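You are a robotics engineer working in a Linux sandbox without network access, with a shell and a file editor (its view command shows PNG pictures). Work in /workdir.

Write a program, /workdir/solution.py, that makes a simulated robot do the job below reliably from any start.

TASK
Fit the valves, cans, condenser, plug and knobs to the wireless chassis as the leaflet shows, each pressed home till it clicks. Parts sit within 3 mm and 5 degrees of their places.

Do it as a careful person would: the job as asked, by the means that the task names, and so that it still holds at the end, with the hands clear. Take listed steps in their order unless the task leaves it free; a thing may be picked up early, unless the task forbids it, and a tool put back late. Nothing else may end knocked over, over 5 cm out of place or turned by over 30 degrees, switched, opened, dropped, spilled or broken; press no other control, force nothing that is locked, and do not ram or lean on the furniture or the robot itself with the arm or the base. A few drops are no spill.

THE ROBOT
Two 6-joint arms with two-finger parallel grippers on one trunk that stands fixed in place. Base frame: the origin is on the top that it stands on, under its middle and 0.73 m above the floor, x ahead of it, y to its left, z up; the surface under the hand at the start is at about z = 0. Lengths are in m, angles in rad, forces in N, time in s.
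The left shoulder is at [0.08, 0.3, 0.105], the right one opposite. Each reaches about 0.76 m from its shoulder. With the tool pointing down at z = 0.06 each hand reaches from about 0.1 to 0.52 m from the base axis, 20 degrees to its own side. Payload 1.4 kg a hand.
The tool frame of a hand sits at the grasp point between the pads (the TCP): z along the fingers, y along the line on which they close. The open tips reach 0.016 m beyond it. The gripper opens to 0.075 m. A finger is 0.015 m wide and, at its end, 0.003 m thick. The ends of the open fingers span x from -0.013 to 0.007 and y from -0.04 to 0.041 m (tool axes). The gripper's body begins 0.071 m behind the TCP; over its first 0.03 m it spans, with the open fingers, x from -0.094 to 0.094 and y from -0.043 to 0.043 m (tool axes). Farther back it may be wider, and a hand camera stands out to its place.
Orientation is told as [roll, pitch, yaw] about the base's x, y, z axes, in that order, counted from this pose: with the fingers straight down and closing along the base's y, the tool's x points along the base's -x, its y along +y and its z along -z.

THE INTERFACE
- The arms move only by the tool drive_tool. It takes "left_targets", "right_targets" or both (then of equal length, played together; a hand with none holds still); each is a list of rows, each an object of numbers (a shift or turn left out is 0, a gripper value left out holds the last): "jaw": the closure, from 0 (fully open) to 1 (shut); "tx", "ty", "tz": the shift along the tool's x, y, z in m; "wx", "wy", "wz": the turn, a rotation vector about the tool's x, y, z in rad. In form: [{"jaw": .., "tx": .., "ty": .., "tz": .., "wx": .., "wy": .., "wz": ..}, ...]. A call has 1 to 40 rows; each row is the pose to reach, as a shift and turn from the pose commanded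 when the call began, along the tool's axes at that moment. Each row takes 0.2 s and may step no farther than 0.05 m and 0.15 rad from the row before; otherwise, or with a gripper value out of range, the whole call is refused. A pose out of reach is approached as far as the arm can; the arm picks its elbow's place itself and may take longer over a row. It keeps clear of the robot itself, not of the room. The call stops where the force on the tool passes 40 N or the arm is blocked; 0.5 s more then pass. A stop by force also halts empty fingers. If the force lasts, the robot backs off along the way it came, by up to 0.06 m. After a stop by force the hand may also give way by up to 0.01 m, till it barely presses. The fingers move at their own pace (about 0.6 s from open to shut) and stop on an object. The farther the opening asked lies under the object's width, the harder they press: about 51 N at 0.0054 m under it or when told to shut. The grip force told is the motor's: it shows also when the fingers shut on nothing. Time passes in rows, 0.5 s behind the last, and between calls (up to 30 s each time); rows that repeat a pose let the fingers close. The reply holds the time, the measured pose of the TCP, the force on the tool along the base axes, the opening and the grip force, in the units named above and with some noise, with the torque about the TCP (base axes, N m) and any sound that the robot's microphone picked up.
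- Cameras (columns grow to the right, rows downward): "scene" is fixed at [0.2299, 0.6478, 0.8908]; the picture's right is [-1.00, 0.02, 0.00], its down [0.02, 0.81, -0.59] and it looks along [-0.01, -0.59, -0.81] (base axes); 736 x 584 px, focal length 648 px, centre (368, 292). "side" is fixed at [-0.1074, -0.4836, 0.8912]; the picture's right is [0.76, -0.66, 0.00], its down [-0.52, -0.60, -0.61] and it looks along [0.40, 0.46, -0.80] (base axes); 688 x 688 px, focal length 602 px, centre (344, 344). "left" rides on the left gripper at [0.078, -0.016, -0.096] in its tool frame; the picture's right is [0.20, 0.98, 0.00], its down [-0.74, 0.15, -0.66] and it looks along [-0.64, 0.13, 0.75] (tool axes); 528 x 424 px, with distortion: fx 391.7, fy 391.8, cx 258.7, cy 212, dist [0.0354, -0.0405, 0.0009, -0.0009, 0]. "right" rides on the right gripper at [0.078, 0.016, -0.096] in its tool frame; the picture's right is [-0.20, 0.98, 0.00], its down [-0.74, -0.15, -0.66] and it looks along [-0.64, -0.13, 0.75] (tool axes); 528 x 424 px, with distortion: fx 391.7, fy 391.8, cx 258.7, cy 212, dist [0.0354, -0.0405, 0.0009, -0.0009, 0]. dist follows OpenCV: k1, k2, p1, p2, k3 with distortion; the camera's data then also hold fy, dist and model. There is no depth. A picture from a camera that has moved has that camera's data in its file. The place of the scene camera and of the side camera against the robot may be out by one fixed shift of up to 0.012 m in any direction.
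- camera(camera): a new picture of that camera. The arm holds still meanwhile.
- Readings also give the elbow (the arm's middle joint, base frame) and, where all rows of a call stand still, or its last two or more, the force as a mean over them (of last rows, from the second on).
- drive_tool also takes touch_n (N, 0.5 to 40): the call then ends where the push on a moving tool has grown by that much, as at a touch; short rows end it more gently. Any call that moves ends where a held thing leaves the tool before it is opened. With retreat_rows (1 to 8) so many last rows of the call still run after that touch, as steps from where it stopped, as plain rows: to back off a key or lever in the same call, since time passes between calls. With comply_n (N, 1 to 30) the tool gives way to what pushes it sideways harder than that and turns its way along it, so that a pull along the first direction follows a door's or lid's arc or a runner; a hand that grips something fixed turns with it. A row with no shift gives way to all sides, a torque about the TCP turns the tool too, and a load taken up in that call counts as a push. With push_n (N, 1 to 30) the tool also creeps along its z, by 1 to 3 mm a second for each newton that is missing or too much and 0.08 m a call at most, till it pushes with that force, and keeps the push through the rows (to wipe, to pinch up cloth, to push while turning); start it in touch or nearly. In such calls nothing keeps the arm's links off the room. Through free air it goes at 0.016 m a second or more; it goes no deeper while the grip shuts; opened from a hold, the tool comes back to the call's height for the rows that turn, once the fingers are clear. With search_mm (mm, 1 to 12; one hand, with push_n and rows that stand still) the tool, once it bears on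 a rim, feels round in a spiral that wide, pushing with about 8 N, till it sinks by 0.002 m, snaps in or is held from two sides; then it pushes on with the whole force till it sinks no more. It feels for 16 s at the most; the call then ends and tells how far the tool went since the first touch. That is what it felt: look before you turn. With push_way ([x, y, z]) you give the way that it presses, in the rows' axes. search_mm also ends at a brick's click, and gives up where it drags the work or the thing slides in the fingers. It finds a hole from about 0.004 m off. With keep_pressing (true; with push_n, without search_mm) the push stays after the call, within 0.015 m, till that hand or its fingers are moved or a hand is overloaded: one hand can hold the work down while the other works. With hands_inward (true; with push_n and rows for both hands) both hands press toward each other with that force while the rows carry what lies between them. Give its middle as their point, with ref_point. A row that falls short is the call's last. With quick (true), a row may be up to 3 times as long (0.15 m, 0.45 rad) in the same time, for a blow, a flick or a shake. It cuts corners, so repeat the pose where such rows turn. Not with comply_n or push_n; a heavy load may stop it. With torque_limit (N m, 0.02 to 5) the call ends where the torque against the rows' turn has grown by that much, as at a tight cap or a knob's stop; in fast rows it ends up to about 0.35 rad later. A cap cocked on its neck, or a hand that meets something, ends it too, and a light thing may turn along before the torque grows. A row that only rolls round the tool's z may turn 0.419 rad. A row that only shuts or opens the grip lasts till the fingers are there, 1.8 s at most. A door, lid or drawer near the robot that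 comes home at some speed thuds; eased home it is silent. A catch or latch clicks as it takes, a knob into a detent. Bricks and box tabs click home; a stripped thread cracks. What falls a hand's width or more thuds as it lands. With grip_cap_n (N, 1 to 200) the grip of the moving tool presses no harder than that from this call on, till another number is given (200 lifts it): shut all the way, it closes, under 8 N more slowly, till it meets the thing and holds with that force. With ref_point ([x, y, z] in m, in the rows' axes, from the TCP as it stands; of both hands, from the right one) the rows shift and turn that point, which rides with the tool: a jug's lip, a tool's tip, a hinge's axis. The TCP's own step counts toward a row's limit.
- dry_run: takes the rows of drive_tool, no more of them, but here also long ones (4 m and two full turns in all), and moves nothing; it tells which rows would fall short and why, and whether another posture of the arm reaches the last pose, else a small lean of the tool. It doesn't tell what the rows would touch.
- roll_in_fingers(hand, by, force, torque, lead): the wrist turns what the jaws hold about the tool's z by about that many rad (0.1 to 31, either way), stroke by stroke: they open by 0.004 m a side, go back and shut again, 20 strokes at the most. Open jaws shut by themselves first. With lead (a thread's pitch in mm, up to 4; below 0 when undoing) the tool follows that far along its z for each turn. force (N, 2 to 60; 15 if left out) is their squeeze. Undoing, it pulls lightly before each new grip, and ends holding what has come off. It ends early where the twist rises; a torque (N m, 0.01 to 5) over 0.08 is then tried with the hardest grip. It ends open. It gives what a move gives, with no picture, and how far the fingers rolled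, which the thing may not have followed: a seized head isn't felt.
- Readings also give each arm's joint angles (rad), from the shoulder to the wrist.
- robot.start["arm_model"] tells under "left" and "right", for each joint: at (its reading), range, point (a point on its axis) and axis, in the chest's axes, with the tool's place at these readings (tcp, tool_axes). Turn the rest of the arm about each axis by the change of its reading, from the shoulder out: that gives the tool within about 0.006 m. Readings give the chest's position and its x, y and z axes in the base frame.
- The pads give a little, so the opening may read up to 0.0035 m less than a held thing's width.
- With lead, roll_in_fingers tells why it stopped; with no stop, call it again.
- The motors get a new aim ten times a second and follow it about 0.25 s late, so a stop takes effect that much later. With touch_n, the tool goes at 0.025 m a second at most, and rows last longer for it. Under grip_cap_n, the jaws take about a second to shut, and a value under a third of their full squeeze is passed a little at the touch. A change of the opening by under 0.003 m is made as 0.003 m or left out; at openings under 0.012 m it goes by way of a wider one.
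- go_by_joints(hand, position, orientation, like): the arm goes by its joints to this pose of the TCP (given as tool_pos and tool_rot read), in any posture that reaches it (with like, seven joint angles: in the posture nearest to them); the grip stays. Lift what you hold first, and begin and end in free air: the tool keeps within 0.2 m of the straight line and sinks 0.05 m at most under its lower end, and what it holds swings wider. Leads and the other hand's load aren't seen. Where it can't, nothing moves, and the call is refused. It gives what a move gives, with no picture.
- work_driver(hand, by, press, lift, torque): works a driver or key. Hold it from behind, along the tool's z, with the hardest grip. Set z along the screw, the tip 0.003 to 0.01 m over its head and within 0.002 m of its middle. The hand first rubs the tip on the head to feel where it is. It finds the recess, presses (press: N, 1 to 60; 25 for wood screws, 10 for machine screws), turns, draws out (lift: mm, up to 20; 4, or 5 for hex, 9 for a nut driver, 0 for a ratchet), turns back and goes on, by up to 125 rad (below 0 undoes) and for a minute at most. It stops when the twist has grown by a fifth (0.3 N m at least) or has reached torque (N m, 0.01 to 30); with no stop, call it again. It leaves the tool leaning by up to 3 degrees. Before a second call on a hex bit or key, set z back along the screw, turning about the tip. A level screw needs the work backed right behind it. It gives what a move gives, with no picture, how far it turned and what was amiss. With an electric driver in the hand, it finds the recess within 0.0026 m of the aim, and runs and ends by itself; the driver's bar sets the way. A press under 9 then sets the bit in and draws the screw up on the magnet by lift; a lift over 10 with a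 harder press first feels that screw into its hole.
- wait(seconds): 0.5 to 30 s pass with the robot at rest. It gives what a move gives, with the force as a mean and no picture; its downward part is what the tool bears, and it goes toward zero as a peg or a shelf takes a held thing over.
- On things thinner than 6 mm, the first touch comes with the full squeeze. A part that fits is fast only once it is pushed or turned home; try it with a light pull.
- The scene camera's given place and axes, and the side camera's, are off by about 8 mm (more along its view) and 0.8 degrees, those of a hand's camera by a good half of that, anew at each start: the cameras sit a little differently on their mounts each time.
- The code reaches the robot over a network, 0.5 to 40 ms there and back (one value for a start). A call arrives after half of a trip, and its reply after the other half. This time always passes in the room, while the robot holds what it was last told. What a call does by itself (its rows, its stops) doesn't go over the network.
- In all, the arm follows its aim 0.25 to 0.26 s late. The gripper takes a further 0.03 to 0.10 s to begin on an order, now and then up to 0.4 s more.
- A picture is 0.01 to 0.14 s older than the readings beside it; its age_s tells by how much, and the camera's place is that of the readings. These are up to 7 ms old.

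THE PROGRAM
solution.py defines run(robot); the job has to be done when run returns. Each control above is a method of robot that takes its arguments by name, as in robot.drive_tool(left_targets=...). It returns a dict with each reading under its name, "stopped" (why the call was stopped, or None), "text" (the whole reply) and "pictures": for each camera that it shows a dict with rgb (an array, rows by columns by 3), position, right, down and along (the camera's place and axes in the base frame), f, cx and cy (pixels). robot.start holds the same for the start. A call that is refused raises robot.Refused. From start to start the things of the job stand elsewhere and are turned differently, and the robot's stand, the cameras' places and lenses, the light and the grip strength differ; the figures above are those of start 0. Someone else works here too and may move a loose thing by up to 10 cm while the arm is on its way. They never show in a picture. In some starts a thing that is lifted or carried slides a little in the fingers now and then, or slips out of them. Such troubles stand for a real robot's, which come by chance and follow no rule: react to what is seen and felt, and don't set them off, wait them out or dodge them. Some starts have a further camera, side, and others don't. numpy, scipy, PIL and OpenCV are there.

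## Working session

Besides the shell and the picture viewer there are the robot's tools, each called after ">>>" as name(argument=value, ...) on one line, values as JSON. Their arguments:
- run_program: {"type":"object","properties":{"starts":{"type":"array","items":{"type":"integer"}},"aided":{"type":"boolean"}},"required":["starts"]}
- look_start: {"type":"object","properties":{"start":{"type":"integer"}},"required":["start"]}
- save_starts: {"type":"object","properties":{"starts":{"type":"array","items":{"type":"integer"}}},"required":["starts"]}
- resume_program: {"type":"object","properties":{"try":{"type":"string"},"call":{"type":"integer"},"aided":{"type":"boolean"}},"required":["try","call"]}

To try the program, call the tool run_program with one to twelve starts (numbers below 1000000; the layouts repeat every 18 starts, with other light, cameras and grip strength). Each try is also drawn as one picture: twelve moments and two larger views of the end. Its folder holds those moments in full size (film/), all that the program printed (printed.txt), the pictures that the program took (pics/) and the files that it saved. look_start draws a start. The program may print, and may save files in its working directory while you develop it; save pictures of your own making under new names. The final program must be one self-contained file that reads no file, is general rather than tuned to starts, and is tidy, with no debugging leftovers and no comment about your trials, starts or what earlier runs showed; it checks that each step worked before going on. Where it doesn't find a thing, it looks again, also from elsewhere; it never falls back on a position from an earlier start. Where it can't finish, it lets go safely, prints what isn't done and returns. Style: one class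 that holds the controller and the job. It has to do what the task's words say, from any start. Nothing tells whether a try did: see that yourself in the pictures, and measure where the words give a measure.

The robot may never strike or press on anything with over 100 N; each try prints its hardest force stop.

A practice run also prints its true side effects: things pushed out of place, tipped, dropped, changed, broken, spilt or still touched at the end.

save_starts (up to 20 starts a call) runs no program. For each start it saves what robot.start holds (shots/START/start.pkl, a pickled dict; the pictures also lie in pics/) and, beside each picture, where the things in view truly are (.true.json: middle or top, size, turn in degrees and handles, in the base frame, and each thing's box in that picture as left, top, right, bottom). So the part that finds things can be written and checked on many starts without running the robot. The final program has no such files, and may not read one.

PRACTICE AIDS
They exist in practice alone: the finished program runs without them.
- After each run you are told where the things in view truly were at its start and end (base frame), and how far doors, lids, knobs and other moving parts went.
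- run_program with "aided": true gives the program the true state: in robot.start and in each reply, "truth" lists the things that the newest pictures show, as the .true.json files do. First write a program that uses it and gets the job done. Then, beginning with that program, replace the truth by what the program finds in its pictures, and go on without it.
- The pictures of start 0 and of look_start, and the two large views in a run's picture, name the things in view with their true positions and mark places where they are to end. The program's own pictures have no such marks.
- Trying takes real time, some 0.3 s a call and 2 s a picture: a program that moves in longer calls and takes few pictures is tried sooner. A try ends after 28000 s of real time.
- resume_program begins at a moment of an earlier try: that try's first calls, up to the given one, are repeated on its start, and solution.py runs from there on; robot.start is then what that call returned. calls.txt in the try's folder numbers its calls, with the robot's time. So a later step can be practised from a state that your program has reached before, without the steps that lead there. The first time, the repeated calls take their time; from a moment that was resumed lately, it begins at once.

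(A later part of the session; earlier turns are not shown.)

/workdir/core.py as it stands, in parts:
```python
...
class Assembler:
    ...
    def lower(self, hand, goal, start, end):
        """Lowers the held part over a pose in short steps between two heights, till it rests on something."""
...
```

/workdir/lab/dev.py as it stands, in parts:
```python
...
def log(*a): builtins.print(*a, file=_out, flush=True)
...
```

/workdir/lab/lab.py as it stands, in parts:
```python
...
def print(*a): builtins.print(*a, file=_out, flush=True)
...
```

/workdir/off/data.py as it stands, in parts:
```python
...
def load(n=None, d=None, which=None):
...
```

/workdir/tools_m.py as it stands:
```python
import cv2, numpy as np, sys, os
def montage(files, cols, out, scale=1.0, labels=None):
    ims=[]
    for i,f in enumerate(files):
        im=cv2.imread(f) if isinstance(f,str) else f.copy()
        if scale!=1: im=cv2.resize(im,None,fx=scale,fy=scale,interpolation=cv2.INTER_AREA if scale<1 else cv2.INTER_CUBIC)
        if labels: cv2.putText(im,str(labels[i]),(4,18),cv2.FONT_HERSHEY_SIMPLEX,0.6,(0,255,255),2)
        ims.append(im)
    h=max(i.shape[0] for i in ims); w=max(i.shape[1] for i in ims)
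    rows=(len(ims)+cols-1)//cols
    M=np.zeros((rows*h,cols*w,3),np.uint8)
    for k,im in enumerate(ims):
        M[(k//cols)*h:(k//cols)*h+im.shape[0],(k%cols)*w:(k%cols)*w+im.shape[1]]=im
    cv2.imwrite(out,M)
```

```bash
cd /workdir && cat src/b_vision.py src/b_wfind.py
```

```text
# ---- Pictures. A thing is a shape at a pose; a view is a picture with its camera ----

COARSE = 3   # colours and depths are kept for squares of so many pixels


def straighten(picture):
    """The lens and the undistorted picture, as square roots so that edges in shade count too."""
    lens = np.array([[picture["f"], 0, picture["cx"]], [0, picture["fy"], picture["cy"]], [0, 0, 1]])
    maps = cv2.initUndistortRectifyMap(lens, np.array(picture["dist"]), None, lens, picture["rgb"].shape[1::-1],
                                       cv2.CV_32FC1)
    tone = np.sqrt(picture["rgb"].astype(np.float32) / 255 + 0.01)
    tone = cv2.remap(tone, *maps, cv2.INTER_LINEAR, borderMode=cv2.BORDER_REPLICATE)
    return lens, cv2.GaussianBlur(tone, (0, 0), 0.5)


def project(view, points):
    local = (points - view.camera[:3, 3]) @ view.camera[:3, :3]
    return local[..., :2] / np.maximum(local[..., 2:], 0.01) * view.lens.diagonal()[:2] + view.lens[:2, 2]


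def rays_of(view, rows, columns):
    """The rays through coarse pixels, each as long as it takes to get a metre deeper."""
    pixels = COARSE * np.c_[columns, rows] + (COARSE - 1) / 2
    return np.c_[(pixels - view.lens[:2, 2]) / view.lens.diagonal()[:2], np.ones(len(rows))] @ view.camera[:3, :3].T


def solids_of(pieces, pose):
    """Each piece as its faces and a ball round it, in the base's frame."""
    back = inverse(pose)
    return [(each.faces @ back, pose[:3, :3] @ each.centre + pose[:3, 3], norm(each.half)) for each in pieces]


def solids_in(things):
    return [solid for thing in things for solid in solids_of(thing.shape.pieces, thing.pose)]


def ball_solids(balls):
    ways = unit(np.array([way for way in itertools.product((-1, 0, 1), repeat=3) if any(way)], float))
    return [(np.c_[ways, -ways @ ball[:3] - ball[3]], ball[:3], 1.15 * ball[3]) for ball in balls]


def in_front_of(thing, view, solids):
    """The solids that may hide some of a thing."""
    eye = view.camera[:3, 3]
    offsets = np.array([place(thing.pose, thing.shape.bounds.centre)[0]] + [centre for _, centre, _ in solids]) - eye
    radii, ranges = np.array([norm(thing.shape.bounds.half) + 0.015] + [radius for *_, radius in solids]), norm(offsets)
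    spans = np.where(radii < ranges, np.arcsin(np.minimum(radii / ranges, 1)), np.pi)
    apart = np.arccos(np.clip(unit(offsets) @ unit(offsets[0]), -1, 1))
    near = (apart < spans + spans[0]) & (ranges - radii < ranges[0] + radii[0])
    return [solids[k] for k in np.flatnonzero(near[1:])]


def first_hit(eye, rays, solids):
    """After how many of its own lengths each ray first meets a solid, and which one."""
    reach, which, ways = np.full(len(rays), np.inf), np.full(len(rays), -1), unit(rays)
    for index, (faces, centre, radius) in enumerate(solids):
        offset = centre - eye
        tangent = offset @ offset - radius ** 2
        near = np.flatnonzero(ways @ offset > (np.sqrt(tangent) if tangent > 0 else -1))
        if len(near):
            slope = rays[near] @ faces[:, :3].T + 1e-12
            crossing = -(faces[:, :3] @ eye + faces[:, 3] + 0.0004) / slope
            enter = np.where(slope < 0, crossing, 0).max(1)
            hit = (enter < np.where(slope > 0, crossing, np.inf).min(1)) & (enter < reach[near])
            reach[near[hit]], which[near[hit]] = enter[hit], index
    return reach, which


def shows(view, points):
    """Whether points lie in the picture and before any of the robot."""
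    pixels, depths = project(view, points), (points - view.camera[:3, 3]) @ view.camera[:3, 2]
    column, row = np.moveaxis(np.int32(np.clip(pixels / COARSE, 0, np.subtract(view.depth.shape[::-1], 1))), -1, 0)
    inside = ((pixels > 4) & (pixels < np.subtract(view.tone.shape[1::-1], 4))).all(-1)
    return inside & (depths > 0.02) & (depths < view.depth[row, column])


def outline(view, shape, pose, solids=(), spacing=3.0):
    """The points of a thing's outlines and edges that the view shows, their pixels and normals."""
    eye, ahead = view.camera[:3, 3], view.camera[:3, 2]
    points, ways = [place(pose, shape.edges[:, :3])], [shape.edges[:, 3:] @ pose[:3, :3].T]
    for each in shape.pieces:
        corners = place(pose, each.corners)
        if each.outlined and ((corners - eye) @ ahead).min() > 0.02:
            pixels = project(view, corners)
            start = cv2.convexHull(pixels.astype(np.float32), returnPoints=False)[:, 0]
            end = np.roll(start, -1)
            run = np.r_[0, np.cumsum(norm(pixels[end] - pixels[start]) + 1e-9)]
            at = np.arange(0.5, run[-1], spacing)
            side = np.searchsorted(run, at) - 1
            ways.append(corners[end[side]] - corners[start[side]])
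            points.append(corners[start[side]] + ways[-1] * ((at - run[side]) / np.diff(run)[side])[:, None])
    points, ways = np.vstack(points), unit(np.vstack(ways))
    shown = shows(view, points)
    shown[shown] = first_hit(eye, points[shown] - eye, [*solids, *solids_of(shape.pieces, pose)])[0] >= 1
    points, ways = points[shown], ways[shown]
    pixels = project(view, points)
    return points, pixels, unit(project(view, points + 1e-4 * ways) - pixels)[:, ::-1] * (1, -1)


def edges_across(view, pixels, normals, reach):
    """The offsets and strengths of the picture's edges along each normal."""
    steps, colours = np.arange(-reach - 1, reach + 1.01, 0.5), 0
    for aside in (-1.2, 0, 1.2):
        line = (pixels + aside * normals[:, ::-1] * (1, -1))[:, None] + steps[:, None] * normals[:, None]
        colours = colours + cv2.remap(view.tone, line.astype(np.float32), None, cv2.INTER_LINEAR,
                                      borderMode=cv2.BORDER_REPLICATE)
    change = norm(colours[:, 3:] - colours[:, :-3]) / 4.5
    before, here, after = change[:, :-2], change[:, 1:-1], change[:, 2:]
    peak = (here > before) & (here >= after) & (here > 0.006)
    offsets = steps[1:-4] + 0.75 + 0.25 * (before - after) / np.minimum(before - 2 * here + after, -1e-9)
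    strengths = peak * here ** 2 / (here ** 2 + 0.02 ** 2)
    best = np.argsort(-strengths, axis=1)[:, :max(4, int(reach))]
    return np.take_along_axis(offsets * peak, best, 1), np.take_along_axis(strengths, best, 1)


def fit(views, thing, pivot, spread, blurs=(5, 3, 2, 1.5), play=(0.0007, 0.003), others=(), firm=np.zeros(3)):
    """Moves a thing till its outlines lie on the pictures' edges.

    It shifts along and turns about the pivot's axes, as far as the spread makes likely, and less along
    firm (a way divided by its spread). Each view may disagree with the rest by some play. The match
    is the share of the outline that was found.
    """
    back, slack = inverse(pivot), np.diag(np.repeat(play, 3) ** 2)
    prior, move, own = np.diag(1 / np.array(spread, float) ** 2), np.zeros(6), np.zeros((len(views), 6))
    prior[:3, :3] += np.outer(firm @ pivot[:3, :3], firm @ pivot[:3, :3])
    solids = solids_in(others)
    blockers = [in_front_of(thing, view, solids) for view in views]
    for blur in blurs:
        traces = []
        for view, solids, at in zip(views, blockers, own):
            points, pixels, normals = outline(view, thing.shape, pivot @ from_vector(at) @ back @ thing.pose, solids)
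            if len(points) < 8:
                points, pixels, normals = np.zeros((1, 3)), np.full((1, 2), -99.0), np.zeros((1, 2))
            local = place(inverse(view.camera), points)
            pull = np.c_[normals, -(normals * local[:, :2]).sum(1) / local[:, 2]] * view.lens[0, 0] / local[:, 2:]
            pull = pull @ view.camera[:3, :3].T @ pivot[:3, :3]
            slopes = np.c_[pull, np.cross(place(back, points) - at[:3], pull)]
            offsets, strengths = edges_across(view, pixels, normals, 3 * blur)
            traces.append((slopes, offsets + (slopes @ at)[:, None], strengths))
        for _ in range(6):
            sums, found = [], []
            for (slopes, offsets, strengths), at in zip(traces, own):
                weights = strengths * np.exp(-0.5 * ((offsets - (slopes @ at)[:, None]) / blur) ** 2)
                total = weights.sum(1)
                found.append(total / (total + 0.25))
                weighted = slopes.T * found[-1] / (1 + blur ** 2)
                sums.append((weighted @ slopes, weighted @ ((weights * offsets).sum(1) / (total + 1e-12))))
            damped = [np.linalg.solve(np.eye(6) + matrix @ slack, np.c_[matrix, vector]) for matrix, vector in sums]
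            move = np.linalg.solve(prior + sum(damped)[:, :6], sum(damped)[:, 6])
            own = np.array([move + slack @ (both[:, 6] - both[:, :6] @ move) for both in damped])
    found = np.concatenate(found)
    return Record(shape=thing.shape, pose=pivot @ from_vector(move) @ back @ thing.pose, match=found.mean() / 0.8,
                  count=len(found), information=sum(damped)[:, :6])


def edge_ways(tone, blur):
    """The way that edges run at each pixel, as cosine and sine of twice their normal's angle."""
    across, down = cv2.Sobel(tone, -1, 1, 0) / 8, cv2.Sobel(tone, -1, 0, 1) / 8
    xx, xy, yy = (across * across).sum(2), (across * down).sum(2), (down * down).sum(2)
    return cv2.GaussianBlur(np.dstack([xx - yy, 2 * xy]) / (xx + yy + 0.015 ** 2)[..., None], (0, 0), blur)


def slide_onto(view, thing, reach):
    """A thing's pose, swung about the camera till its outlines lie about on the picture's edges."""
    _, pixels, normals = outline(view, thing.shape, thing.pose, spacing=6)
    margin = reach + 40
    ways, centre, best = np.pad(edge_ways(view.tone, 2), ((margin, margin),) * 2 + ((0, 0),)), view.lens[:2, 2], None
    for roll in np.radians(np.arange(-6, 7, 2)) * reach / 50:
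        rolled = turn("z", roll)[:2, :2]
        spots = np.round((pixels - centre) @ rolled.T + centre).astype(int) + margin
        score = np.zeros((reach + 1, reach + 1), np.float32)
        for (x, y), (u, v) in zip(spots, normals @ rolled.T):
            score += ways[y - reach:y + reach + 1:2, x - reach:x + reach + 1:2] @ np.float32([u * u - v * v, 2 * u * v])
        if best is None or score.max() > best[0]:
            row, column = np.unravel_index(score.argmax(), score.shape)
            best = score.max(), roll, np.array([2 * row - reach, reach - 2 * column]) / view.lens[0, 0]
    return view.camera @ from_vector(np.r_[0, 0, 0, -best[2], 0]) @ turn("z", best[1]) @ inverse(view.camera) @ thing.pose


# ---- Colours, and a grid of cells over the table that gathers what the views show ----

CASTS = np.stack(grid(np.arange(-0.05, 0.111, 0.005), np.arange(-0.125, 0.036, 0.005), [0]), -1)
CELL, CELLS, FIRST_CELL = 0.006, (100, 220, 17), np.array([0.075, -0.64, 0.002])

# Where to look, and the bounds of x, y and heading within which each fixture is sought.
MIDDLE_SPOTS = np.stack(grid([0.25, 0.31, 0.37], [-0.04, 0.03, 0.1], [0.04]), -1)
DECK_SPOTS = np.stack(grid(np.linspace(-0.13, 0.13, 6), np.linspace(-0.07, 0.07, 3), [0.045]), -1)
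LEAFLET_SPOTS = np.stack(grid([0.5, 0.6], np.linspace(-0.2, 0.3, 6), [0.05, 0.2]), -1)
TABLE_SPOTS = np.stack(grid(np.arange(0.1, 0.6, 0.04), np.arange(-0.5, 0.51, 0.04), [0.02]), -1)
BOUNDS = {"chassis": ((0.15, 0.48), (-0.22, 0.25), (-np.pi, np.pi)), "leaflet": ((0.4, 0.6), (-0.2, 0.25), (-2.1, -1.05)),
          "valve board": ((0.2, 0.48), (0.1, 0.5), (-np.pi, np.pi)), "knob board": ((0.2, 0.48), (-0.5, -0.05), (-np.pi, np.pi))}


def shade_of(tone):
    return np.log(np.stack([tone[..., 0] / tone[..., 1], tone[..., 2] / tone[..., 1], tone.mean(-1)], -1))


def colour_odds(shades):
    """The log likelihood of each colour."""
    table = np.float32(list(COLOURS.values()))
    cos, sin = unit(table[:, :2] + np.float32([0.03, -0.04])).T
    red, blue, light = (shades[..., k, None] - table[:, k] for k in range(3))
    stray = ((red * cos + blue * sin) / table[:, 3]) ** 2 + ((blue * cos - red * sin) / table[:, 4]) ** 2
    return -5 * np.log1p((stray + (light / table[:, 5]) ** 2) / 7) - np.log(table[:, 3:].prod(1))


def likeness_of(shades):
    """How like each colour these shades are, from 0 to 1."""
    odds = colour_odds(np.float32(shades))
    return np.float16(np.minimum(1.3 * np.exp(0.5 * (odds - odds.max(-1, keepdims=True))), 1))


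def cast_rays(view, rows, columns, things):
    """How deep each coarse pixel's ray runs, the colour that it should end on, and which thing has that.

    Where the robot is in the way, the depth is nought.
    """
    owners = [(each.colour, index) for index, thing in enumerate(things) for each in thing.shape.pieces]
    depth, which = first_hit(view.camera[:3, 3], rays_of(view, rows, columns), solids_in(things))
    return np.where(view.depth[rows, columns] < depth, 0, depth), *np.array(owners + [(0, -1)])[which].T


def gather(views, things):
    """For each cell, how much more it looks like each colour than like what is known to lie behind it.

    In place of the table's colour it tells how well the known things show through the cell.
    """
    centres = np.float32(FIRST_CELL + CELL * np.stack(grid(*map(np.arange, CELLS)), -1))
    sums = np.zeros((len(centres), len(COLOURS) + 1), np.float32)
    for view in views:
        height, width = view.depth.shape
        depth, behind, _ = cast_rays(view, *grid(np.arange(height), np.arange(width)), things)
        likeness = np.float32(view.likeness).reshape(len(depth), -1)
        known = likeness[np.arange(len(behind)), behind, None]
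        evidence = np.hstack([known, np.maximum(likeness[:, 1:] - known, 0), np.ones_like(known)])
        local = (centres - np.float32(view.camera[:3, 3])) @ np.float32(view.camera[:3, :3])
        near = np.flatnonzero((local[:, 2] > 0.05) & (local[:, 2] < 0.5) & (np.abs(local[:, 0]) < 0.75 * local[:, 2]))
        local = local[near]
        column, row = np.floor((local[:, :2] / local[:, 2:] * view.lens.diagonal()[:2] + view.lens[:2, 2]) / COARSE).T
        pixel = np.clip(row * width + column, 0, len(depth) - 1).astype(int)
        seen = (column >= 0) & (column < width) & (row >= 0) & (row < height) & (local[:, 2] < depth[pixel])
        sums[near[seen]] += evidence[pixel[seen]] * np.minimum(0.3 / local[seen, 2:], 1) ** 2
    return Record(colours=(sums[:, :-1] / (sums[:, -1:] + 0.3)).reshape(*CELLS, -1), seen=sums[:, -1].reshape(CELLS))


def stances_of(shape):
    """Ways for a part to lie or stand, with its middle at the origin."""
    if shape.round:
        heading, tilt, spin = np.r_[circle_of(10), 0, 0], np.r_[np.full(10, 0.5), 0, 1], 0
    else:
        heading, spin = grid(circle_of(8), [0, 0.5])
        heading, tilt, spin = np.r_[heading, circle_of(8)], np.repeat([0.5, 0, 1], (16, 4, 4)), np.r_[spin, np.zeros(8)]
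    return turn("z", heading) @ turn("y", np.pi * tilt) @ turn("z", np.pi * spin) @ shift(z=-shape.length / 2)


def probes_of(shape, random):
    """Points just under a shape's skin, which should show its colours, and points round it, which should be open."""
    points = shape.bounds.centre + (shape.bounds.half + 0.02) * random.uniform(-1, 1, (40000, 3))
    gaps = np.array([gap_to(each, points) for each in shape.pieces])
    colours, gaps = np.array([each.colour for each in shape.pieces])[gaps.argmin(0)], gaps.min(0)
    odds, count = (np.abs(gaps + 0.0035) < 0.0035) * 1.0, int(70 + 900 * shape.bounds.half.max())
    odds /= np.sqrt(np.bincount(colours, odds)[colours] + 1)
    chosen = np.r_[random.choice(len(points), count, p=odds / odds.sum()),
                   random.choice(np.flatnonzero(np.abs(gaps - 0.015) < 0.005), count)]
    return points[chosen], colours[chosen]


def search(cells, shape, poses, spread, random, count, marks, openness):
    """The best poses that these grow into by the cells' colours, with the shape's marks at distinct places."""
    points, colours = probes_of(shape, random)
    padded, middle = np.pad(cells.colours, ((1, 1),) * 3 + ((0, 0),)).ravel(), shift(*shape.bounds.centre)
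    strides, half = np.cumprod([len(COLOURS), CELLS[2] + 2, CELLS[1] + 2])[::-1], len(points) // 2

    def rate(trials):
        index = np.int32((place(np.float32(trials), np.float32(points)) - np.float32(FIRST_CELL - 1.5 * CELL)) / CELL)
        index = np.clip(index, 0, np.int32(CELLS) + 1) @ np.int32(strides)
        found = padded[index + colours]
        return found[..., :half].mean(-1) * (1 + openness * padded[index[..., half:]].mean(-1)) - 0.7 * found[..., half:].mean(-1)

    def distinct(trials, ratings, most):
        order = np.argsort(-ratings)[:12000]
        spots, kept, free = place(trials[order], marks), [], np.ones(len(order), bool)
        while free.any() and len(kept) < most:
            kept.append(free.argmax())
            free &= norm(spots - spots[kept[-1]]).max(1) > max(0.015, 0.4 * shape.bounds.half.max())
        return trials[order[kept]]

    poses = distinct(poses, np.concatenate([rate(some) for some in np.array_split(poses, 10)]), 30 + 2 * count)
    for scale in (1, 1, 0.7, 0.7, 0.5, 0.3):
        steps = from_vector(random.normal(0, scale, (40 * len(poses), 6)) * spread).reshape(40, -1, 4, 4)
        steps[0] = np.eye(4)
        trials = origin_of(poses @ middle) @ steps @ inverse(origin_of(poses @ middle)) @ poses
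        ratings = rate(trials)
        poses = trials[ratings.argmax(0), np.arange(len(poses))]
    return distinct(poses, ratings.max(0), count)


def colour_match(views, thing, others):
    """How like their colours a thing's pieces look, and how well the known things show just round it."""
    inside, around = np.zeros((2, len(COLOURS))), np.array([0, 1.0])
    centre, half = thing.shape.bounds.centre, thing.shape.bounds.half
    for view in views:
        corners = project(view, place(thing.pose, centre + (half + 0.004) * CORNERS)) // COARSE
        low, high = np.int32(np.clip([corners.min(0), corners.max(0) + 1], 0, view.likeness.shape[1::-1]))
        if (high > low).all():
            rows, columns = grid(np.arange(low[1], high[1]), np.arange(low[0], high[0]))
            depth, colour, owner = cast_rays(view, rows, columns, [thing, *others])
            likeness, shown = view.likeness[rows, columns, colour], depth > 0
            own = shown & (owner == 0)
            inside += [np.bincount(colour[own], weights, len(COLOURS)) for weights in (likeness[own], None)]
            apart = cv2.distanceTransform(np.uint8(owner != 0).reshape((high - low)[::-1]), cv2.DIST_L2, 3).ravel()
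            rim = shown & (apart > 1.5) & (apart < 4)
            around += likeness[rim].sum(dtype=float), rim.sum()
    return (inside[0] / np.sqrt(inside[1] + 1)).sum() / (np.sqrt(inside[1]).sum() + 1e-9), around[0] / around[1]


def dot_votes(view, pose, solids):
    """Above nought where a can's end shows its dark dot or lacks it as this pose says, else below nought."""
    eye, angles, votes = view.camera[:3, 3], circle_of(12), 0.0
    rings = np.r_[0.0015, 0.0085][:, None, None] * np.c_[np.cos(angles), np.sin(angles), 0 * angles]
    centres = np.stack(grid(*[np.linspace(-0.004, 0.004, 9)] * 2, [0]), -1)
    for height, outward in ((0, -1), (SHAPES["can"].length, 1)):
        end = pose @ shift(z=height)
        facing, points = outward * unit(eye - end[:3, 3]) @ end[:3, 2], place(end, 1.4 * rings[1])
        if facing > 0.3 and shows(view, points).all() and first_hit(eye, points - eye, solids)[0].min() > 1:
            pixels = np.float32(project(view, place(end, (centres[:, None, None] + rings).reshape(-1, 24, 3))))
            light = np.log(cv2.remap(view.tone, pixels, None, cv2.INTER_LINEAR, borderMode=cv2.BORDER_REPLICATE).mean(-1))
            contrast = (light[:, 12:].min(1) - light[:, :12].mean(1)).max()
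            votes += outward * facing * np.clip(contrast / 0.08 - 1, -1, 1)
    return votes
```

```bash
cd /workdir && cat lab/ed.py off/data.py off/sh.py | head -120; awk '$1>835 && $1<900' runs/025_start3/out.txt | cut -c1-190 | grep -v nudge | head -60
```

```text
def sub(path, old, new, count=1):
    path = path if '/' in path else [f for f in __import__('glob').glob('/workdir/src/*.py') if f.split('/')[-1].startswith(path)][0]
    s = open(path).read(); assert s.count(old) >= 1, (path, old); assert count == 0 or s.count(old) == 1, ('many', path, old); open(path, 'w').write(s.replace(old, new))
def between(path, a, b, new):
    path = path if '/' in path else [f for f in __import__('glob').glob('/workdir/src/*.py') if f.split('/')[-1].startswith(path)][0]
    s = open(path).read(); i = s.index(a); j = s.index(b, i) if b else len(s); open(path, 'w').write(s[:i] + new + s[j:])
import sys, os, glob, json, pickle, numpy as np, cv2
sys.path.insert(0, '/workdir')
from core import *
import core
from tools_m import montage
np.set_printoptions(precision=4, suppress=True, linewidth=220)
def run_dir(n): return sorted(glob.glob(f'/workdir/runs/01[567]_start{n}'))[-1]
class Fake:
    class Refused(Exception): pass
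    def __init__(s, n): s.start = pickle.load(open(f'/workdir/shots/{n % 18}/start.pkl', 'rb'))
def truth_of(n):
    out = []
    for f in ('scene', 'side', 'left', 'right'):
        p = f'/workdir/shots/{n % 18}/pics/000_{f}.true.json'
        if os.path.exists(p):
            for t in json.load(open(p))['things']:
                if not any(u['name'] == t['name'] and np.linalg.norm(np.subtract(u['centre'], t['centre'])) < 0.02 for u in out): out.append(t)
    return out
def load(n=None, d=None, which=None):
    cal = d is None; d = d or run_dir(n); n = int(d.split('start')[-1]); L = pickle.load(open(d + '/log.pkl', 'rb'))
    S = Assembler(Fake(n)); S.L = L
    for h, a in S.arms.items(): a.errors, a.mount = L['errors'][h], L['mounts'][h]
    if cal:
        C = pickle.load(open(f'/workdir/tmp/cal{n}.pkl', 'rb'))
        for h, a in S.arms.items(): a.errors = C['e'][h]
    for k, p in L['fixtures'].items(): S.fixtures[k].pose = p
    S.sightings = [Record(**{'name': 'chassis', **s}) for s in L['sightings']]
    files = [f for f in sorted(glob.glob(d + '/pics/*.png'), key=lambda f: int(os.path.basename(f).split('_')[0])) if not os.path.basename(f).startswith('000')]
    views = []
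    for i, (v, f) in enumerate(zip(L['views'], files)):
        if which is not None and i not in which: continue
        pic = dict(v['picture'], rgb=cv2.imread(f)[..., ::-1])
        w = S.view_of(v['hand'], pic, v['postures']); w.index, w.file, w.rec = i, f, v; views.append(w)
    return S, views
def bgr(view, gain=1): return np.ascontiguousarray((np.clip((view.tone ** 2 - 0.01) * gain, 0, 1) * 255).astype(np.uint8)[..., ::-1])
def draw(im, view, thing, colour=(0, 255, 0), solids=None, k=1, spacing=3):
    _, px, _ = outline(view, thing.shape, thing.pose, solids or (), spacing)
    for x, y in (px + 0.5) * k - 0.5: cv2.circle(im, (int(x * 16), int(y * 16)), 8, colour, -1, cv2.LINE_AA, 4)
    return im
def ground(n, S):
    G = pickle.load(open(f'/workdir/tmp/cal{n}.pkl', 'rb')); G = dict(fixtures=G['f'], parts=G['p'])
    for k, p in G['fixtures'].items(): S.fixtures[k] = Record(shape=FIXTURES[k], pose=p, hand=None, name=k)
    return [Record(name=k, shape=SHAPES[k], pose=p, hand=None, match=m, fitted=False, sure=True, failed=[]) for k, p, m in G['parts']]
def crop(v, centre, half=0.06, size=220, things=(), solids=None):
    px = project(v, centre[None])[0]; r = half * v.lens[0, 0] / norm(centre - v.camera[:3, 3]); k = size / 2 / r
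    M = np.array([[k, 0, size / 2 - k * px[0]], [0, k, size / 2 - k * px[1]]]); im = cv2.warpAffine(bgr(v), M, (size, size), flags=cv2.INTER_CUBIC)
    for t, colour in zip(things, [(0, 255, 0), (0, 0, 255), (255, 255, 0)] * 9):
        for x, y in outline(v, t.shape, t.pose, solids or (), 3)[1] * k + M[:, 2]: cv2.circle(im, (int(x * 16), int(y * 16)), 8, colour, -1, cv2.LINE_AA, 4)
    return im

def restore(S, v):
    """Sets S to the state at which a view was taken."""
    r = v.rec; S.parts = [Record(name=k, shape=SHAPES[k], pose=p, hand=h, votes=0.0, tried=[], last_seen=None) for k, p, h in r['parts']]
    for k, p in r['fixtures'].items(): S.fixtures[k].pose = p
    for h, a in S.arms.items():
        a.errors = r['errors'][h]; a.joints, a.opening = v.postures[h]; a.lag = np.zeros(6); a.part = None
        if h in r['grips']: a.part = [p for p in S.parts if p.hand == h][0]; a.grip = r['grips'][h][1]
    left = [p.name for p in S.parts]; S.chassis.shape = FIXTURES['chassis']
    for k in r.get('done', None) if 'done' in r else [k for k, st in enumerate(STEPS) if [x.name for x in STEPS[k:]].count(st.name) > left.count(st.name)]:
        S.chassis.shape = with_part(S.chassis.shape, SHAPES[STEPS[k].name], STEPS[k].seat)
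    S.locate(v)
def show(d, which, cols=3, scale=1.0, out='/workdir/tmp/m.png', plain=False):
    S, V = load(d=d, which=which); ims = []
    for v in V:
        restore(S, v); im = bgr(v)
        if not plain:
            held = [p for p in S.parts if p.hand]
            draw(im, v, Record(shape=S.chassis.shape, pose=v.rec.get('chassis', S.chassis.pose)), (0, 255, 0) if 'chassis' in v.rec else (0, 255, 255), solids_in(held))
            for name, guess, seen in v.rec.get('seen', [])[:1]: draw(im, v, Record(shape=SHAPES[name], pose=seen), (255, 0, 255))
            if 'seen' not in v.rec:
                for p in S.things(but=[S.chassis]): draw(im, v, p, (255, 255, 0))
        ims.append(im)
    montage(ims, cols, out, scale, [v.index for v in V]); return S, V
from data import *
a=sys.argv; d=sorted(glob.glob(f'/workdir/runs/{a[1]}*'))[-1]
show(d,[int(x) for x in a[2].split(',')],int(a[3]) if len(a)>3 else 3,float(a[4]) if len(a)>4 else 1,plain=len(a)>5)
 838.0  1078 c362  WORK_ON grey valve
 838.0  1078 c362   INSPECT grey valve
 852.2  1088 c366    accept grey valve rating 0.87 [0.4046 0.3144 0.0441] tilt 1 votes 0.0 moved 0.2
 852.2  1094 c366   plan grey valve left put cost 0.0 (10, 37) w 30.0 None
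 852.2  1094 c366   PICK grey valve
 852.2  1094 c366    TAKE left grey valve
 859.1  1097 c367     jaws left 48.0 -> 47.7 0.0
 861.9  1100 c369     see v123 grey valve rating 0.89 n 111 moved [-0.1 -1.6 0.5 mm | 0.9 -0.1 0.0 deg] tilt 1.5 ('T', [-10, 1, 1], 0)
 863.4  1100 c370     settle [2.5 1.1 -2.7 mm | -0.3 -0.9 0.2 deg] -> [0.2 1.0 -0.5 mm | 0.2 -0.1 0.2 deg] 1
 864.9  1101 c371     settle [-0.4 0.5 -0.4 mm | 0.3 -0.1 -0.2 deg] -> [-0.4 0.5 -0.4 mm | 0.3 -0.1 -0.2 deg] 0
 864.9  1102 c371     see v124 grey valve rating 0.87 n 129 moved [0.3 -0.2 0.1 mm | 1.2 -0.1 0.0 deg] tilt 2.7 ('T', [-10, 1, 1], 0)
 864.9  1102 c371     settle [0.6 0.1 -0.3 mm | 0.0 -1.2 -0.0 deg] -> [0.6 0.1 -0.3 mm | 0.0 -1.2 -0.0 deg] 0
 866.7  1103 c372     settle [0.7 0.6 0.7 mm | 0.1 -0.0 -0.1 deg] -> [0.7 0.6 0.7 mm | 0.1 -0.0 -0.1 deg] 0
 870.5  1105 c375     settle [0.8 1.4 -1.4 mm | -0.2 0.0 0.0 deg] -> [-0.4 0.2 2.7 mm | 0.6 -0.2 -0.9 deg] 2
 872.0  1107 c376     jaws left 0.0 -> 28.2 56.1
 874.3  1109 c378    BACK_OUT left
 874.3  1110 c378    see v125 grey valve rating 0.88 n 152 moved [0.4 0.1 -0.6 mm | -0.1 -2.5 0.1 deg] tilt 1.3 ('T', [-11, 2, 3], 1)
 874.3  1110 c378   plan grey valve left put cost 0.4 (8, 34) w 30.0 None
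 874.3  1110 c378   PUT_IN grey valve grey valve
 878.4  1116 c379    see v126 grey valve rating 0.89 n 156 moved [0.2 -0.1 -0.2 mm | -0.2 0.0 0.3 deg] tilt 0.7 ('T', [-5, 1, 1], 1)
 878.4  1116 c379    chassis off [-0.0 -0.9 1.0 mm | -0.4 -0.0 0.2 deg]
 878.4  1116 c379    part against seat [-1.4 3.9 52.3 mm | 0.3 0.4 -0.8 deg] ('TRUE', [3.1, -1.8, 52.0], 1, 0.094, 118)
 879.8  1117 c380    settle [-1.6 3.6 0.0 mm | 0.3 0.4 -0.8 deg] -> [0.9 -1.0 -0.8 mm | 0.1 0.3 -0.2 deg] 1
 882.9  1122 c382    settle [0.6 -1.0 0.3 mm | 0.2 0.2 -0.0 deg] -> [-0.3 -0.1 -0.4 mm | 0.4 0.3 0.5 deg] 1
 882.9  1122 c382    FEEL_RIM left grey valve
 882.9  1122 c382     see v127 grey valve rating 0.90 n 158 moved [0.2 -0.1 0.1 mm | 0.1 -0.3 -0.1 deg] tilt 0.5 ('T', [-6, 1, 1], 0)
 882.9  1122 c382     chassis off [-0.1 -0.2 1.4 mm | -0.1 0.0 0.0 deg]
 882.9  1122 c382     part against seat [-0.2 1.2 17.1 mm | 0.3 0.4 0.8 deg] ('TRUE', [0.0, 0.0, 17.0], 0, 0.059, 119)
 882.9  1122 c382     LOWER left
 888.8  1132 c387      settle [4.8 1.0 2.1 mm | 0.3 0.4 0.8 deg] -> [0.4 -0.1 -0.4 mm | -0.2 0.3 0.1 deg] 5
 893.2  1140 c391     see v128 grey valve rating 0.88 n 157 moved [-0.1 0.1 -0.2 mm | -0.1 0.5 0.1 deg] tilt 0.4 ('T', [-6, 1, 1], 0)
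 893.2  1140 c391     chassis off [0.2 -0.1 0.7 mm | -0.1 -0.1 0.2 deg]
 893.2  1140 c391     part against seat [-5.0 1.8 10.2 mm | 0.3 0.2 -0.8 deg] ('TRUE', [4.9, 1.4, 10.0], 0, 0.052, 118)
 893.2  1140 c391     see v128 grey valve rating 0.87 n 153 moved [-0.0 0.0 -0.0 mm | 0.1 0.1 0.1 deg] tilt 0.6 ('T', [-6, 1, 1], 0)
 893.2  1140 c391     see v128 grey valve rating 0.88 n 152 moved [-0.0 0.0 -0.0 mm | 0.0 0.1 0.1 deg] tilt 0.6 ('T', [-6, 1, 1], 0)
 896.5  1147 c393    see v129 grey valve rating 0.90 n 153 moved [0.1 -0.1 0.1 mm | 0.1 -0.3 0.0 deg] tilt 0.7 ('T', [-6, 0, 1], 1)
 896.5  1147 c393    chassis off [-0.3 0.3 0.7 mm | 0.0 0.1 0.2 deg]
 896.5  1147 c393    part against seat [-0.5 2.2 15.0 mm | 0.2 0.7 -0.0 deg] ('TRUE', [0.9, -1.8, 15.0], 1, 0.057, 119)
 896.5  1147 c393    LOWER left
```

```bash
cd /workdir && grep -n "slim" runs/025_start3/out.txt | cut -c1-200 | head -20; ls runs/025_start3; cd off; OMP_NUM_THREADS=1 python3 - <<'E'
from data import *
L=pickle.load(open('/workdir/runs/025_start3/log.pkl','rb'))
for i,v in enumerate(L['views']):
    for t in v['truth'] or []:
        if 'slim' in t['name'] or 'output' in t['name'].lower():
            if 110<i<140: print(i,v['time'],t['name'],t['centre'],t.get('yaw'),t.get('tilt'))
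print([t['name'] for t in L['truth']])
E
```

```text
8: 221.2   316 c65    accept slim glass valve rating 0.93 [0.2984 0.1937 0.0247] tilt 91 votes 0.0 
23: 221.2   334 c65   accept slim glass valve rating 0.93 [0.2984 0.1937 0.0248] tilt 91 votes 0.0 moved 0.1
506: 919.8  1183 c411  WORK_ON slim glass valve
507: 919.8  1183 c411   INSPECT slim glass valve
508: 938.6  1197 c416    LOSE slim glass valve None
509: 938.6  1197 c416   SEEK slim glass valve
512: 976.9  1226 c425     accept slim glass valve rating 0.95 [0.2923 0.1384 0.0149] tilt 91 votes 0.0 
513: 976.9  1226 c425  WORK_ON slim glass valve
514: 976.9  1226 c425   INSPECT slim glass valve
515: 991.0  1236 c429    accept slim glass valve rating 0.95 [0.2927 0.1386 0.0147] tilt 90 votes 0.0 moved 0.5
516: 991.0  1238 c429   plan slim glass valve left ASIDE cost inf (-180, 2) w 25.8 None
517: 991.0  1238 c429   IN_THE_WAY slim glass valve
518: 991.0  1242 c429   PICK slim glass valve
519: 991.0  1242 c429  TROUBLE Trouble('there is no way to grip the slim glass valve') pick:1736 < work_on:1946
523: 999.6  1247 c432  WORK_ON slim glass valve
524: 999.6  1247 c432   INSPECT slim glass valve
525:1013.2  1257 c436    accept slim glass valve rating 0.95 [0.2926 0.1385 0.015 ] tilt 91 votes 0.0 moved 0.3
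526:1013.2  1259 c436   plan slim glass valve left ASIDE cost inf (-180, 2) w 25.8 None
527:1013.2  1259 c436   IN_THE_WAY slim glass valve
528:1013.2  1263 c436   PICK slim glass valve
calls.txt
film
film.png
log.pkl
out.txt
pics
printed.txt
solution.py
111 787.4 slim glass valve [0.308, 0.193, 0.025] 101.0 90
112 797.0 slim glass valve [0.308, 0.193, 0.025] 99.0 90
113 799.8 slim glass valve [0.308, 0.193, 0.025] 99.0 90
114 802.5 slim glass valve [0.308, 0.193, 0.025] 99.0 90
115 813.8 slim glass valve [0.308, 0.193, 0.025] 99.0 90
116 816.6 slim glass valve [0.308, 0.193, 0.025] 99.0 90
117 825.6 slim glass valve [0.308, 0.193, 0.025] 99.0 90
118 833.3 slim glass valve [0.308, 0.193, 0.025] 99.0 90
119 835.0 slim glass valve [0.308, 0.193, 0.025] 99.0 90
120 842.0 slim glass valve [0.308, 0.193, 0.025] 99.0 90
121 846.4 slim glass valve [0.308, 0.193, 0.025] 99.0 90
122 852.2 slim glass valve [0.308, 0.193, 0.025] 99.0 90
123 861.9 slim glass valve [0.308, 0.193, 0.025] 99.0 90
124 864.9 slim glass valve [0.308, 0.193, 0.025] 99.0 90
125 874.3 slim glass valve [0.301, 0.138, 0.014] 65.0 90
126 878.4 slim glass valve [0.301, 0.138, 0.014] 65.0 90
127 882.9 slim glass valve [0.301, 0.138, 0.014] 65.0 90
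128 893.2 slim glass valve [0.301, 0.138, 0.014] 65.0 90
129 896.5 slim glass valve [0.301, 0.138, 0.014] 65.0 90
130 908.0 slim glass valve [0.301, 0.138, 0.014] 65.0 90
131 915.5 slim glass valve [0.301, 0.138, 0.014] 65.0 90
132 917.0 slim glass valve [0.301, 0.138, 0.014] 65.0 90
133 923.5 slim glass valve [0.301, 0.138, 0.014] 65.0 90
134 928.1 slim glass valve [0.301, 0.138, 0.014] 65.0 90
135 938.6 slim glass valve [0.301, 0.138, 0.014] 65.0 90
136 947.9 slim glass valve [0.301, 0.138, 0.014] 65.0 90
137 955.8 slim glass valve [0.301, 0.138, 0.014] 65.0 90
138 960.4 slim glass valve [0.301, 0.138, 0.014] 65.0 90
139 968.2 slim glass valve [0.301, 0.138, 0.014] 65.0 90
['wireless chassis', 'red valve', 'gold valve', 'grey valve', 'slim glass valve', 'fat glass valve', 'screening can', 'screening can', 'blue condenser', 'brown knob', 'cream knob', 'brown knob', 'black voltage plug', 'valve board', 'knob board', 'checked cloth']
```

```bash
cd /workdir/off && OMP_NUM_THREADS=1 python3 sh.py 025_start3 133,134,135,140,141,142 3 1
```

```text
(no output)
```

View /workdir/tmp/m.png

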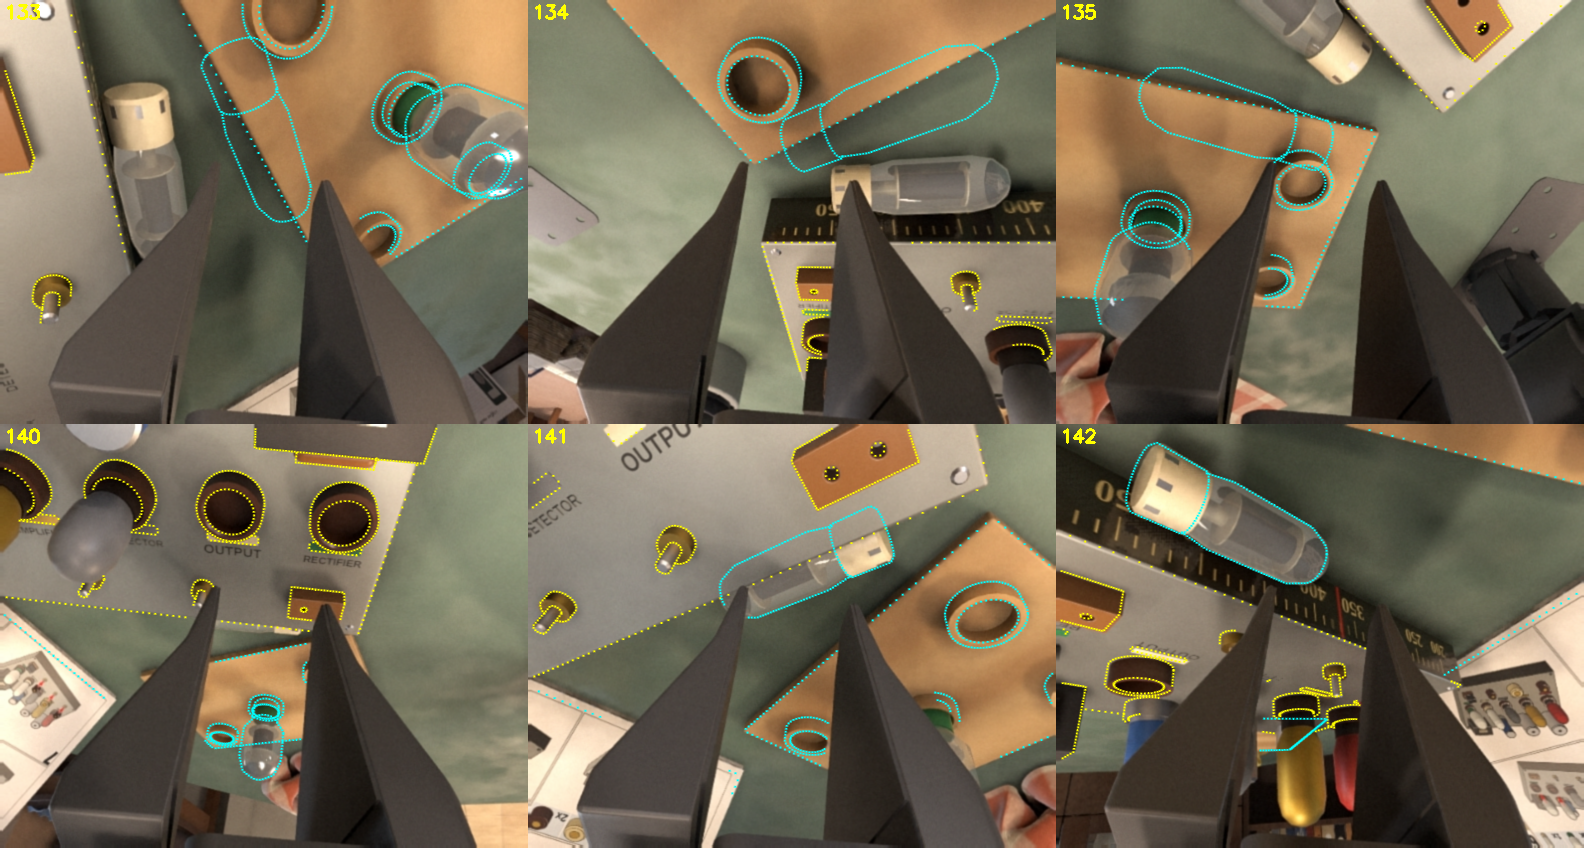

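```bash
cd /workdir && grep -n "WORK_ON plug" runs/025_start2/out.txt | head -3; n=$(grep -n "WORK_ON plug" runs/025_start2/out.txt | head -1 | cut -d: -f1); sed -n "$n,$((n+62))p" runs/025_start2/out.txt | cut -c1-175
```

```text
651:1126.0  1467 c522  WORK_ON plug
692:1212.4  1561 c560  WORK_ON plug
711:1249.1  1602 c577  WORK_ON plug
1126.0  1467 c522  WORK_ON plug
1126.0  1467 c522   INSPECT plug
1146.6  1483 c528    accept plug rating 0.93 [ 0.2634 -0.3538  0.0169] tilt 90 votes 0.0 moved 1.8
1146.6  1486 c528   plan plug right pass cost 4.5 (-90, 17) w 28.0 (20, 34)
1146.6  1486 c528   PICK plug
1146.6  1486 c528    TAKE right plug
1151.7  1489 c529     jaws right 46.0 -> 45.8 0.1
1154.4  1492 c530     see v163 plug rating 0.97 n 96 moved [-0.4 1.0 -1.3 mm | 0.5 0.2 0.8 deg] tilt 89.7 ('T', [-10, -1, 0], 90)
1154.4  1492 c530     settle [-0.0 1.2 1.1 mm | -1.2 0.3 -0.9 deg] -> [-0.0 1.2 1.1 mm | -1.2 0.3 -0.9 deg] 0
1157.1  1494 c532     settle [0.8 1.0 0.4 mm | -0.1 0.2 -0.3 deg] -> [-0.1 -0.1 0.2 mm | 0.2 -0.1 0.0 deg] 1
1157.1  1494 c532     see v164 plug rating 0.98 n 103 moved [0.4 -0.5 -0.4 mm | 0.6 -0.7 1.0 deg] tilt 89.1 ('T', [-10, -1, 0], 90)
1157.1  1494 c532     settle [0.4 -1.6 -0.3 mm | -0.8 -0.7 -0.5 deg] -> [0.4 -1.6 -0.3 mm | -0.8 -0.7 -0.5 deg] 0
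1158.7  1495 c533     settle [0.6 0.1 -0.1 mm | -0.1 0.0 -0.1 deg] -> [0.6 0.1 -0.1 mm | -0.1 0.0 -0.1 deg] 0
1160.2  1496 c534     settle [0.6 0.2 0.3 mm | 0.2 -0.0 0.1 deg] -> [0.6 0.2 0.3 mm | 0.2 -0.0 0.1 deg] 0
1161.7  1499 c535     jaws right 0.0 -> 27.0 60.0
1164.0  1502 c537    BACK_OUT right
1164.0  1503 c537    see v165 plug rating 0.82 n 79 moved [-1.6 1.3 0.3 mm | -0.7 12.8 0.3 deg] tilt 76.3 ('T', [-10, -1, 9], 97)
1164.0  1504 c537   plan plug right pass cost 4.1 (-77, 19) w 28.0 (20, 34)
1164.0  1504 c537   PASS_ON plug
1172.4  1513 c539    see v166 plug rating 0.91 n 95 moved [3.3 0.7 6.3 mm | 0.8 -3.9 1.4 deg] tilt 78.4 ('T', [-4, -3, 1], 84)
1172.4  1515 c539   plan plug right pass cost 5.2 (-81, 17) w 28.0 (20, 34)
1172.4  1515 c539   PASS_ON plug
1176.0  1519 c540    see v167 plug rating 0.97 n 101 moved [1.9 -0.1 2.5 mm | 0.7 -13.5 -0.4 deg] tilt 71.3 ('T', [-4, -2, -1], 73)
1176.0  1521 c540   plan plug right pass cost 4.6 (-95, 15) w 0.0 (20, 30)
1176.0  1521 c540   PASS_ON plug
1180.1  1526 c541    see v168 plug rating 0.97 n 102 moved [0.3 0.0 0.2 mm | -0.1 -0.8 -0.3 deg] tilt 74.5 ('T', [-4, -3, -1], 75)
1180.1  1526 c541    TAKE left plug
1181.4  1527 c542     jaws left 46.0 -> 44.6 0.1
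1187.1  1534 c544     see v169 plug rating 0.93 n 80 moved [-0.2 -1.1 0.0 mm | -0.2 1.3 -0.5 deg] tilt 75.0 ('T', [-5, -3, 0], 75)
1189.5  1536 c546     settle [-0.5 -2.8 -2.3 mm | -0.1 1.6 -0.8 deg] -> [-0.3 -1.1 -0.2 mm | 0.4 -0.3 0.0 deg] 2
1192.2  1539 c548     settle [0.8 -1.5 0.3 mm | 0.1 -0.0 0.0 deg] -> [0.0 0.9 -0.2 mm | -0.2 -0.0 0.2 deg] 1
1192.2  1539 c548     see v170 plug rating 0.97 n 93 moved [1.1 -0.9 -1.3 mm | -0.2 0.3 0.0 deg] tilt 75.3 ('T', [-4, -2, 0], 75)
1194.5  1542 c550     settle [-1.7 -1.0 -2.4 mm | -0.1 0.2 0.0 deg] -> [-0.7 0.3 0.4 mm | -0.2 -0.1 0.1 deg] 2
1196.0  1543 c551     settle [0.5 -0.6 0.3 mm | 0.1 -0.0 0.0 deg] -> [0.5 -0.6 0.3 mm | 0.1 -0.0 0.0 deg] 0
1199.7  1547 c554     settle [0.9 -1.1 -0.5 mm | -0.1 0.0 0.0 deg] -> [0.0 -0.6 -0.2 mm | -0.1 -0.1 0.2 deg] 2
1205.8  1554 c555     jaws left 0.0 -> 32.0 60.4
1205.8  1554 c555  TROUBLE Trouble('the grip on the plug is wrong') take:1711 < pass_on:1750 < work_on:1954
1205.8  1554 c555  RECOVER
1209.6  1558 c558   jaws left 42.2 -> 42.1 0.0
1209.6  1558 c558   BACK_OUT left
1212.4  1560 c560   BACK_OUT right
1212.4  1561 c560  WORK_ON plug
1212.4  1562 c560   plan plug right pass cost 4.6 (-95, 15) w 0.0 (20, 30)
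1212.4  1562 c560   PASS_ON plug
1222.4  1573 c563    see v171 plug rating 0.98 n 99 moved [0.1 -0.2 0.4 mm | 0.1 -1.3 -0.0 deg] tilt 68.4 ('T', [-6, -3, -1], 69)
1222.4  1573 c563    TAKE left plug
1223.7  1575 c564     jaws left 46.0 -> 46.1 0.0
1229.8  1582 c566     see v172 plug rating 0.94 n 83 moved [-0.8 0.3 0.9 mm | -0.5 -0.3 -0.4 deg] tilt 68.7 ('T', [-7, -3, 0], 69)
1232.1  1584 c568     settle [1.5 0.2 -2.4 mm | 0.0 -0.1 -0.7 deg] -> [0.1 -0.2 0.1 mm | 0.1 0.2 0.1 deg] 2
1233.6  1586 c569     settle [-0.2 -1.1 -0.3 mm | 0.0 0.0 0.1 deg] -> [-0.2 -1.1 -0.3 mm | 0.0 0.0 0.1 deg] 0
1233.6  1586 c569     see v173 plug rating 0.95 n 92 moved [-0.1 -0.1 0.3 mm | -0.7 0.6 0.5 deg] tilt 69.6 ('T', [-8, -2, 0], 69)
1233.6  1586 c569     settle [-0.8 -1.4 -1.2 mm | 0.8 0.6 0.3 deg] -> [-0.8 -1.4 -1.2 mm | 0.8 0.6 0.3 deg] 0
1235.1  1588 c570     settle [0.6 -0.9 -0.3 mm | 0.1 -0.0 -0.1 deg] -> [0.6 -0.9 -0.3 mm | 0.1 -0.0 -0.1 deg] 0
1236.7  1590 c571     settle [0.1 -0.6 -0.2 mm | -0.1 -0.0 -0.0 deg] -> [0.1 -0.6 -0.2 mm | -0.1 -0.0 -0.0 deg] 0
1242.8  1595 c572     jaws left 0.0 -> 32.2 60.0
1242.8  1595 c572  TROUBLE Trouble('the grip on the plug is wrong') take:1711 < pass_on:1750 < work_on:1954
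1242.8  1595 c572  RECOVER
1246.5  1599 c575   jaws left 42.2 -> 42.1 0.1
1246.5  1599 c575   BACK_OUT left
1249.1  1602 c577   BACK_OUT right
1249.1  1602 c577  WORK_ON plug
1249.1  1604 c577   plan plug right pass cost 4.5 (-97, 14) w 0.0 (20, 30)
1249.1  1604 c577   PASS_ON plug
```

```bash
cd /workdir && cat runs/02[45]_start*/out.txt | grep -o "see v[0-9]* [a-z ]* rating [0-9.]*" | sed 's/see v[0-9]* //' | python3 -c "
import sys,collections,numpy as np
d=collections.defaultdict(list)
for l in sys.stdin:
    n,r=l.split(' rating '); d[n].append(float(r))
for n,r in d.items(): print(n,len(r),np.percentile(r,[1,5,25,50,75,95]).round(2))
"; grep -h " plan " runs/02[45]_start*/out.txt | awk '{for(i=1;i<=NF;i++) if($i=="cost" && ($(i+1)>5.5||$(i+1)=="inf")) print}' | cut -c18-120 | sort | uniq -c | sort -rn | head -20
```

```text
can 290 [0.78 0.81 0.85 0.88 0.9  0.93]
condenser 140 [0.83 0.88 0.91 0.93 0.94 0.96]
red valve 191 [0.91 0.92 0.94 0.96 0.97 0.98]
gold valve 173 [0.91 0.92 0.95 0.96 0.97 0.98]
grey valve 180 [0.76 0.84 0.89 0.94 0.96 0.98]
slim glass valve 178 [0.85 0.87 0.92 0.94 0.97 0.98]
fat glass valve 200 [0.89 0.91 0.93 0.94 0.96 0.98]
plug 272 [0.84 0.89 0.95 0.97 0.98 1.  ]
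brown knob 325 [0.87 0.89 0.93 0.95 0.96 0.97]
cream knob 146 [0.88 0.89 0.92 0.94 0.95 0.97]
     14    plan slim glass valve left ASIDE cost inf (180, 2) w 25.8 None
      3    plan slim glass valve left ASIDE cost inf (-180, 2) w 25.8 None
      1    plan red valve left ASIDE cost 8.0 (90, 12) w 25.8 None
      1    plan red valve left ASIDE cost 20.0 (90, 12) w 25.8 None
      1    plan plug right pass cost 8.6 (-90, 14) w 28.0 (30, 33)
      1    plan plug right pass cost 8.0 (-90, 29) w 28.0 (20, 34)
      1    plan plug right pass cost 7.4 (110, 10) w 28.0 (30, 33)
      1    plan plug right pass cost 6.2 (-120, 9) w 28.0 (10, 34)
      1    plan plug right pass cost 6.0 (-90, 30) w 28.0 (20, 34)
      1    plan plug right pass cost 6.0 (-120, 15) w 28.0 (20, 33)
      1    plan plug right pass cost 5.6 (100, 9) w 28.0 (20, 34)
      1    plan plug right pass cost 5.6 (-90, 15) w 28.0 (30, 33)
      1    plan plug right pass cost 16.2 (-80, 16) w 28.0 (30, 36)
      1    plan condenser right pass cost 5.8 (90, 7) w 30.0 (30, 54)
```

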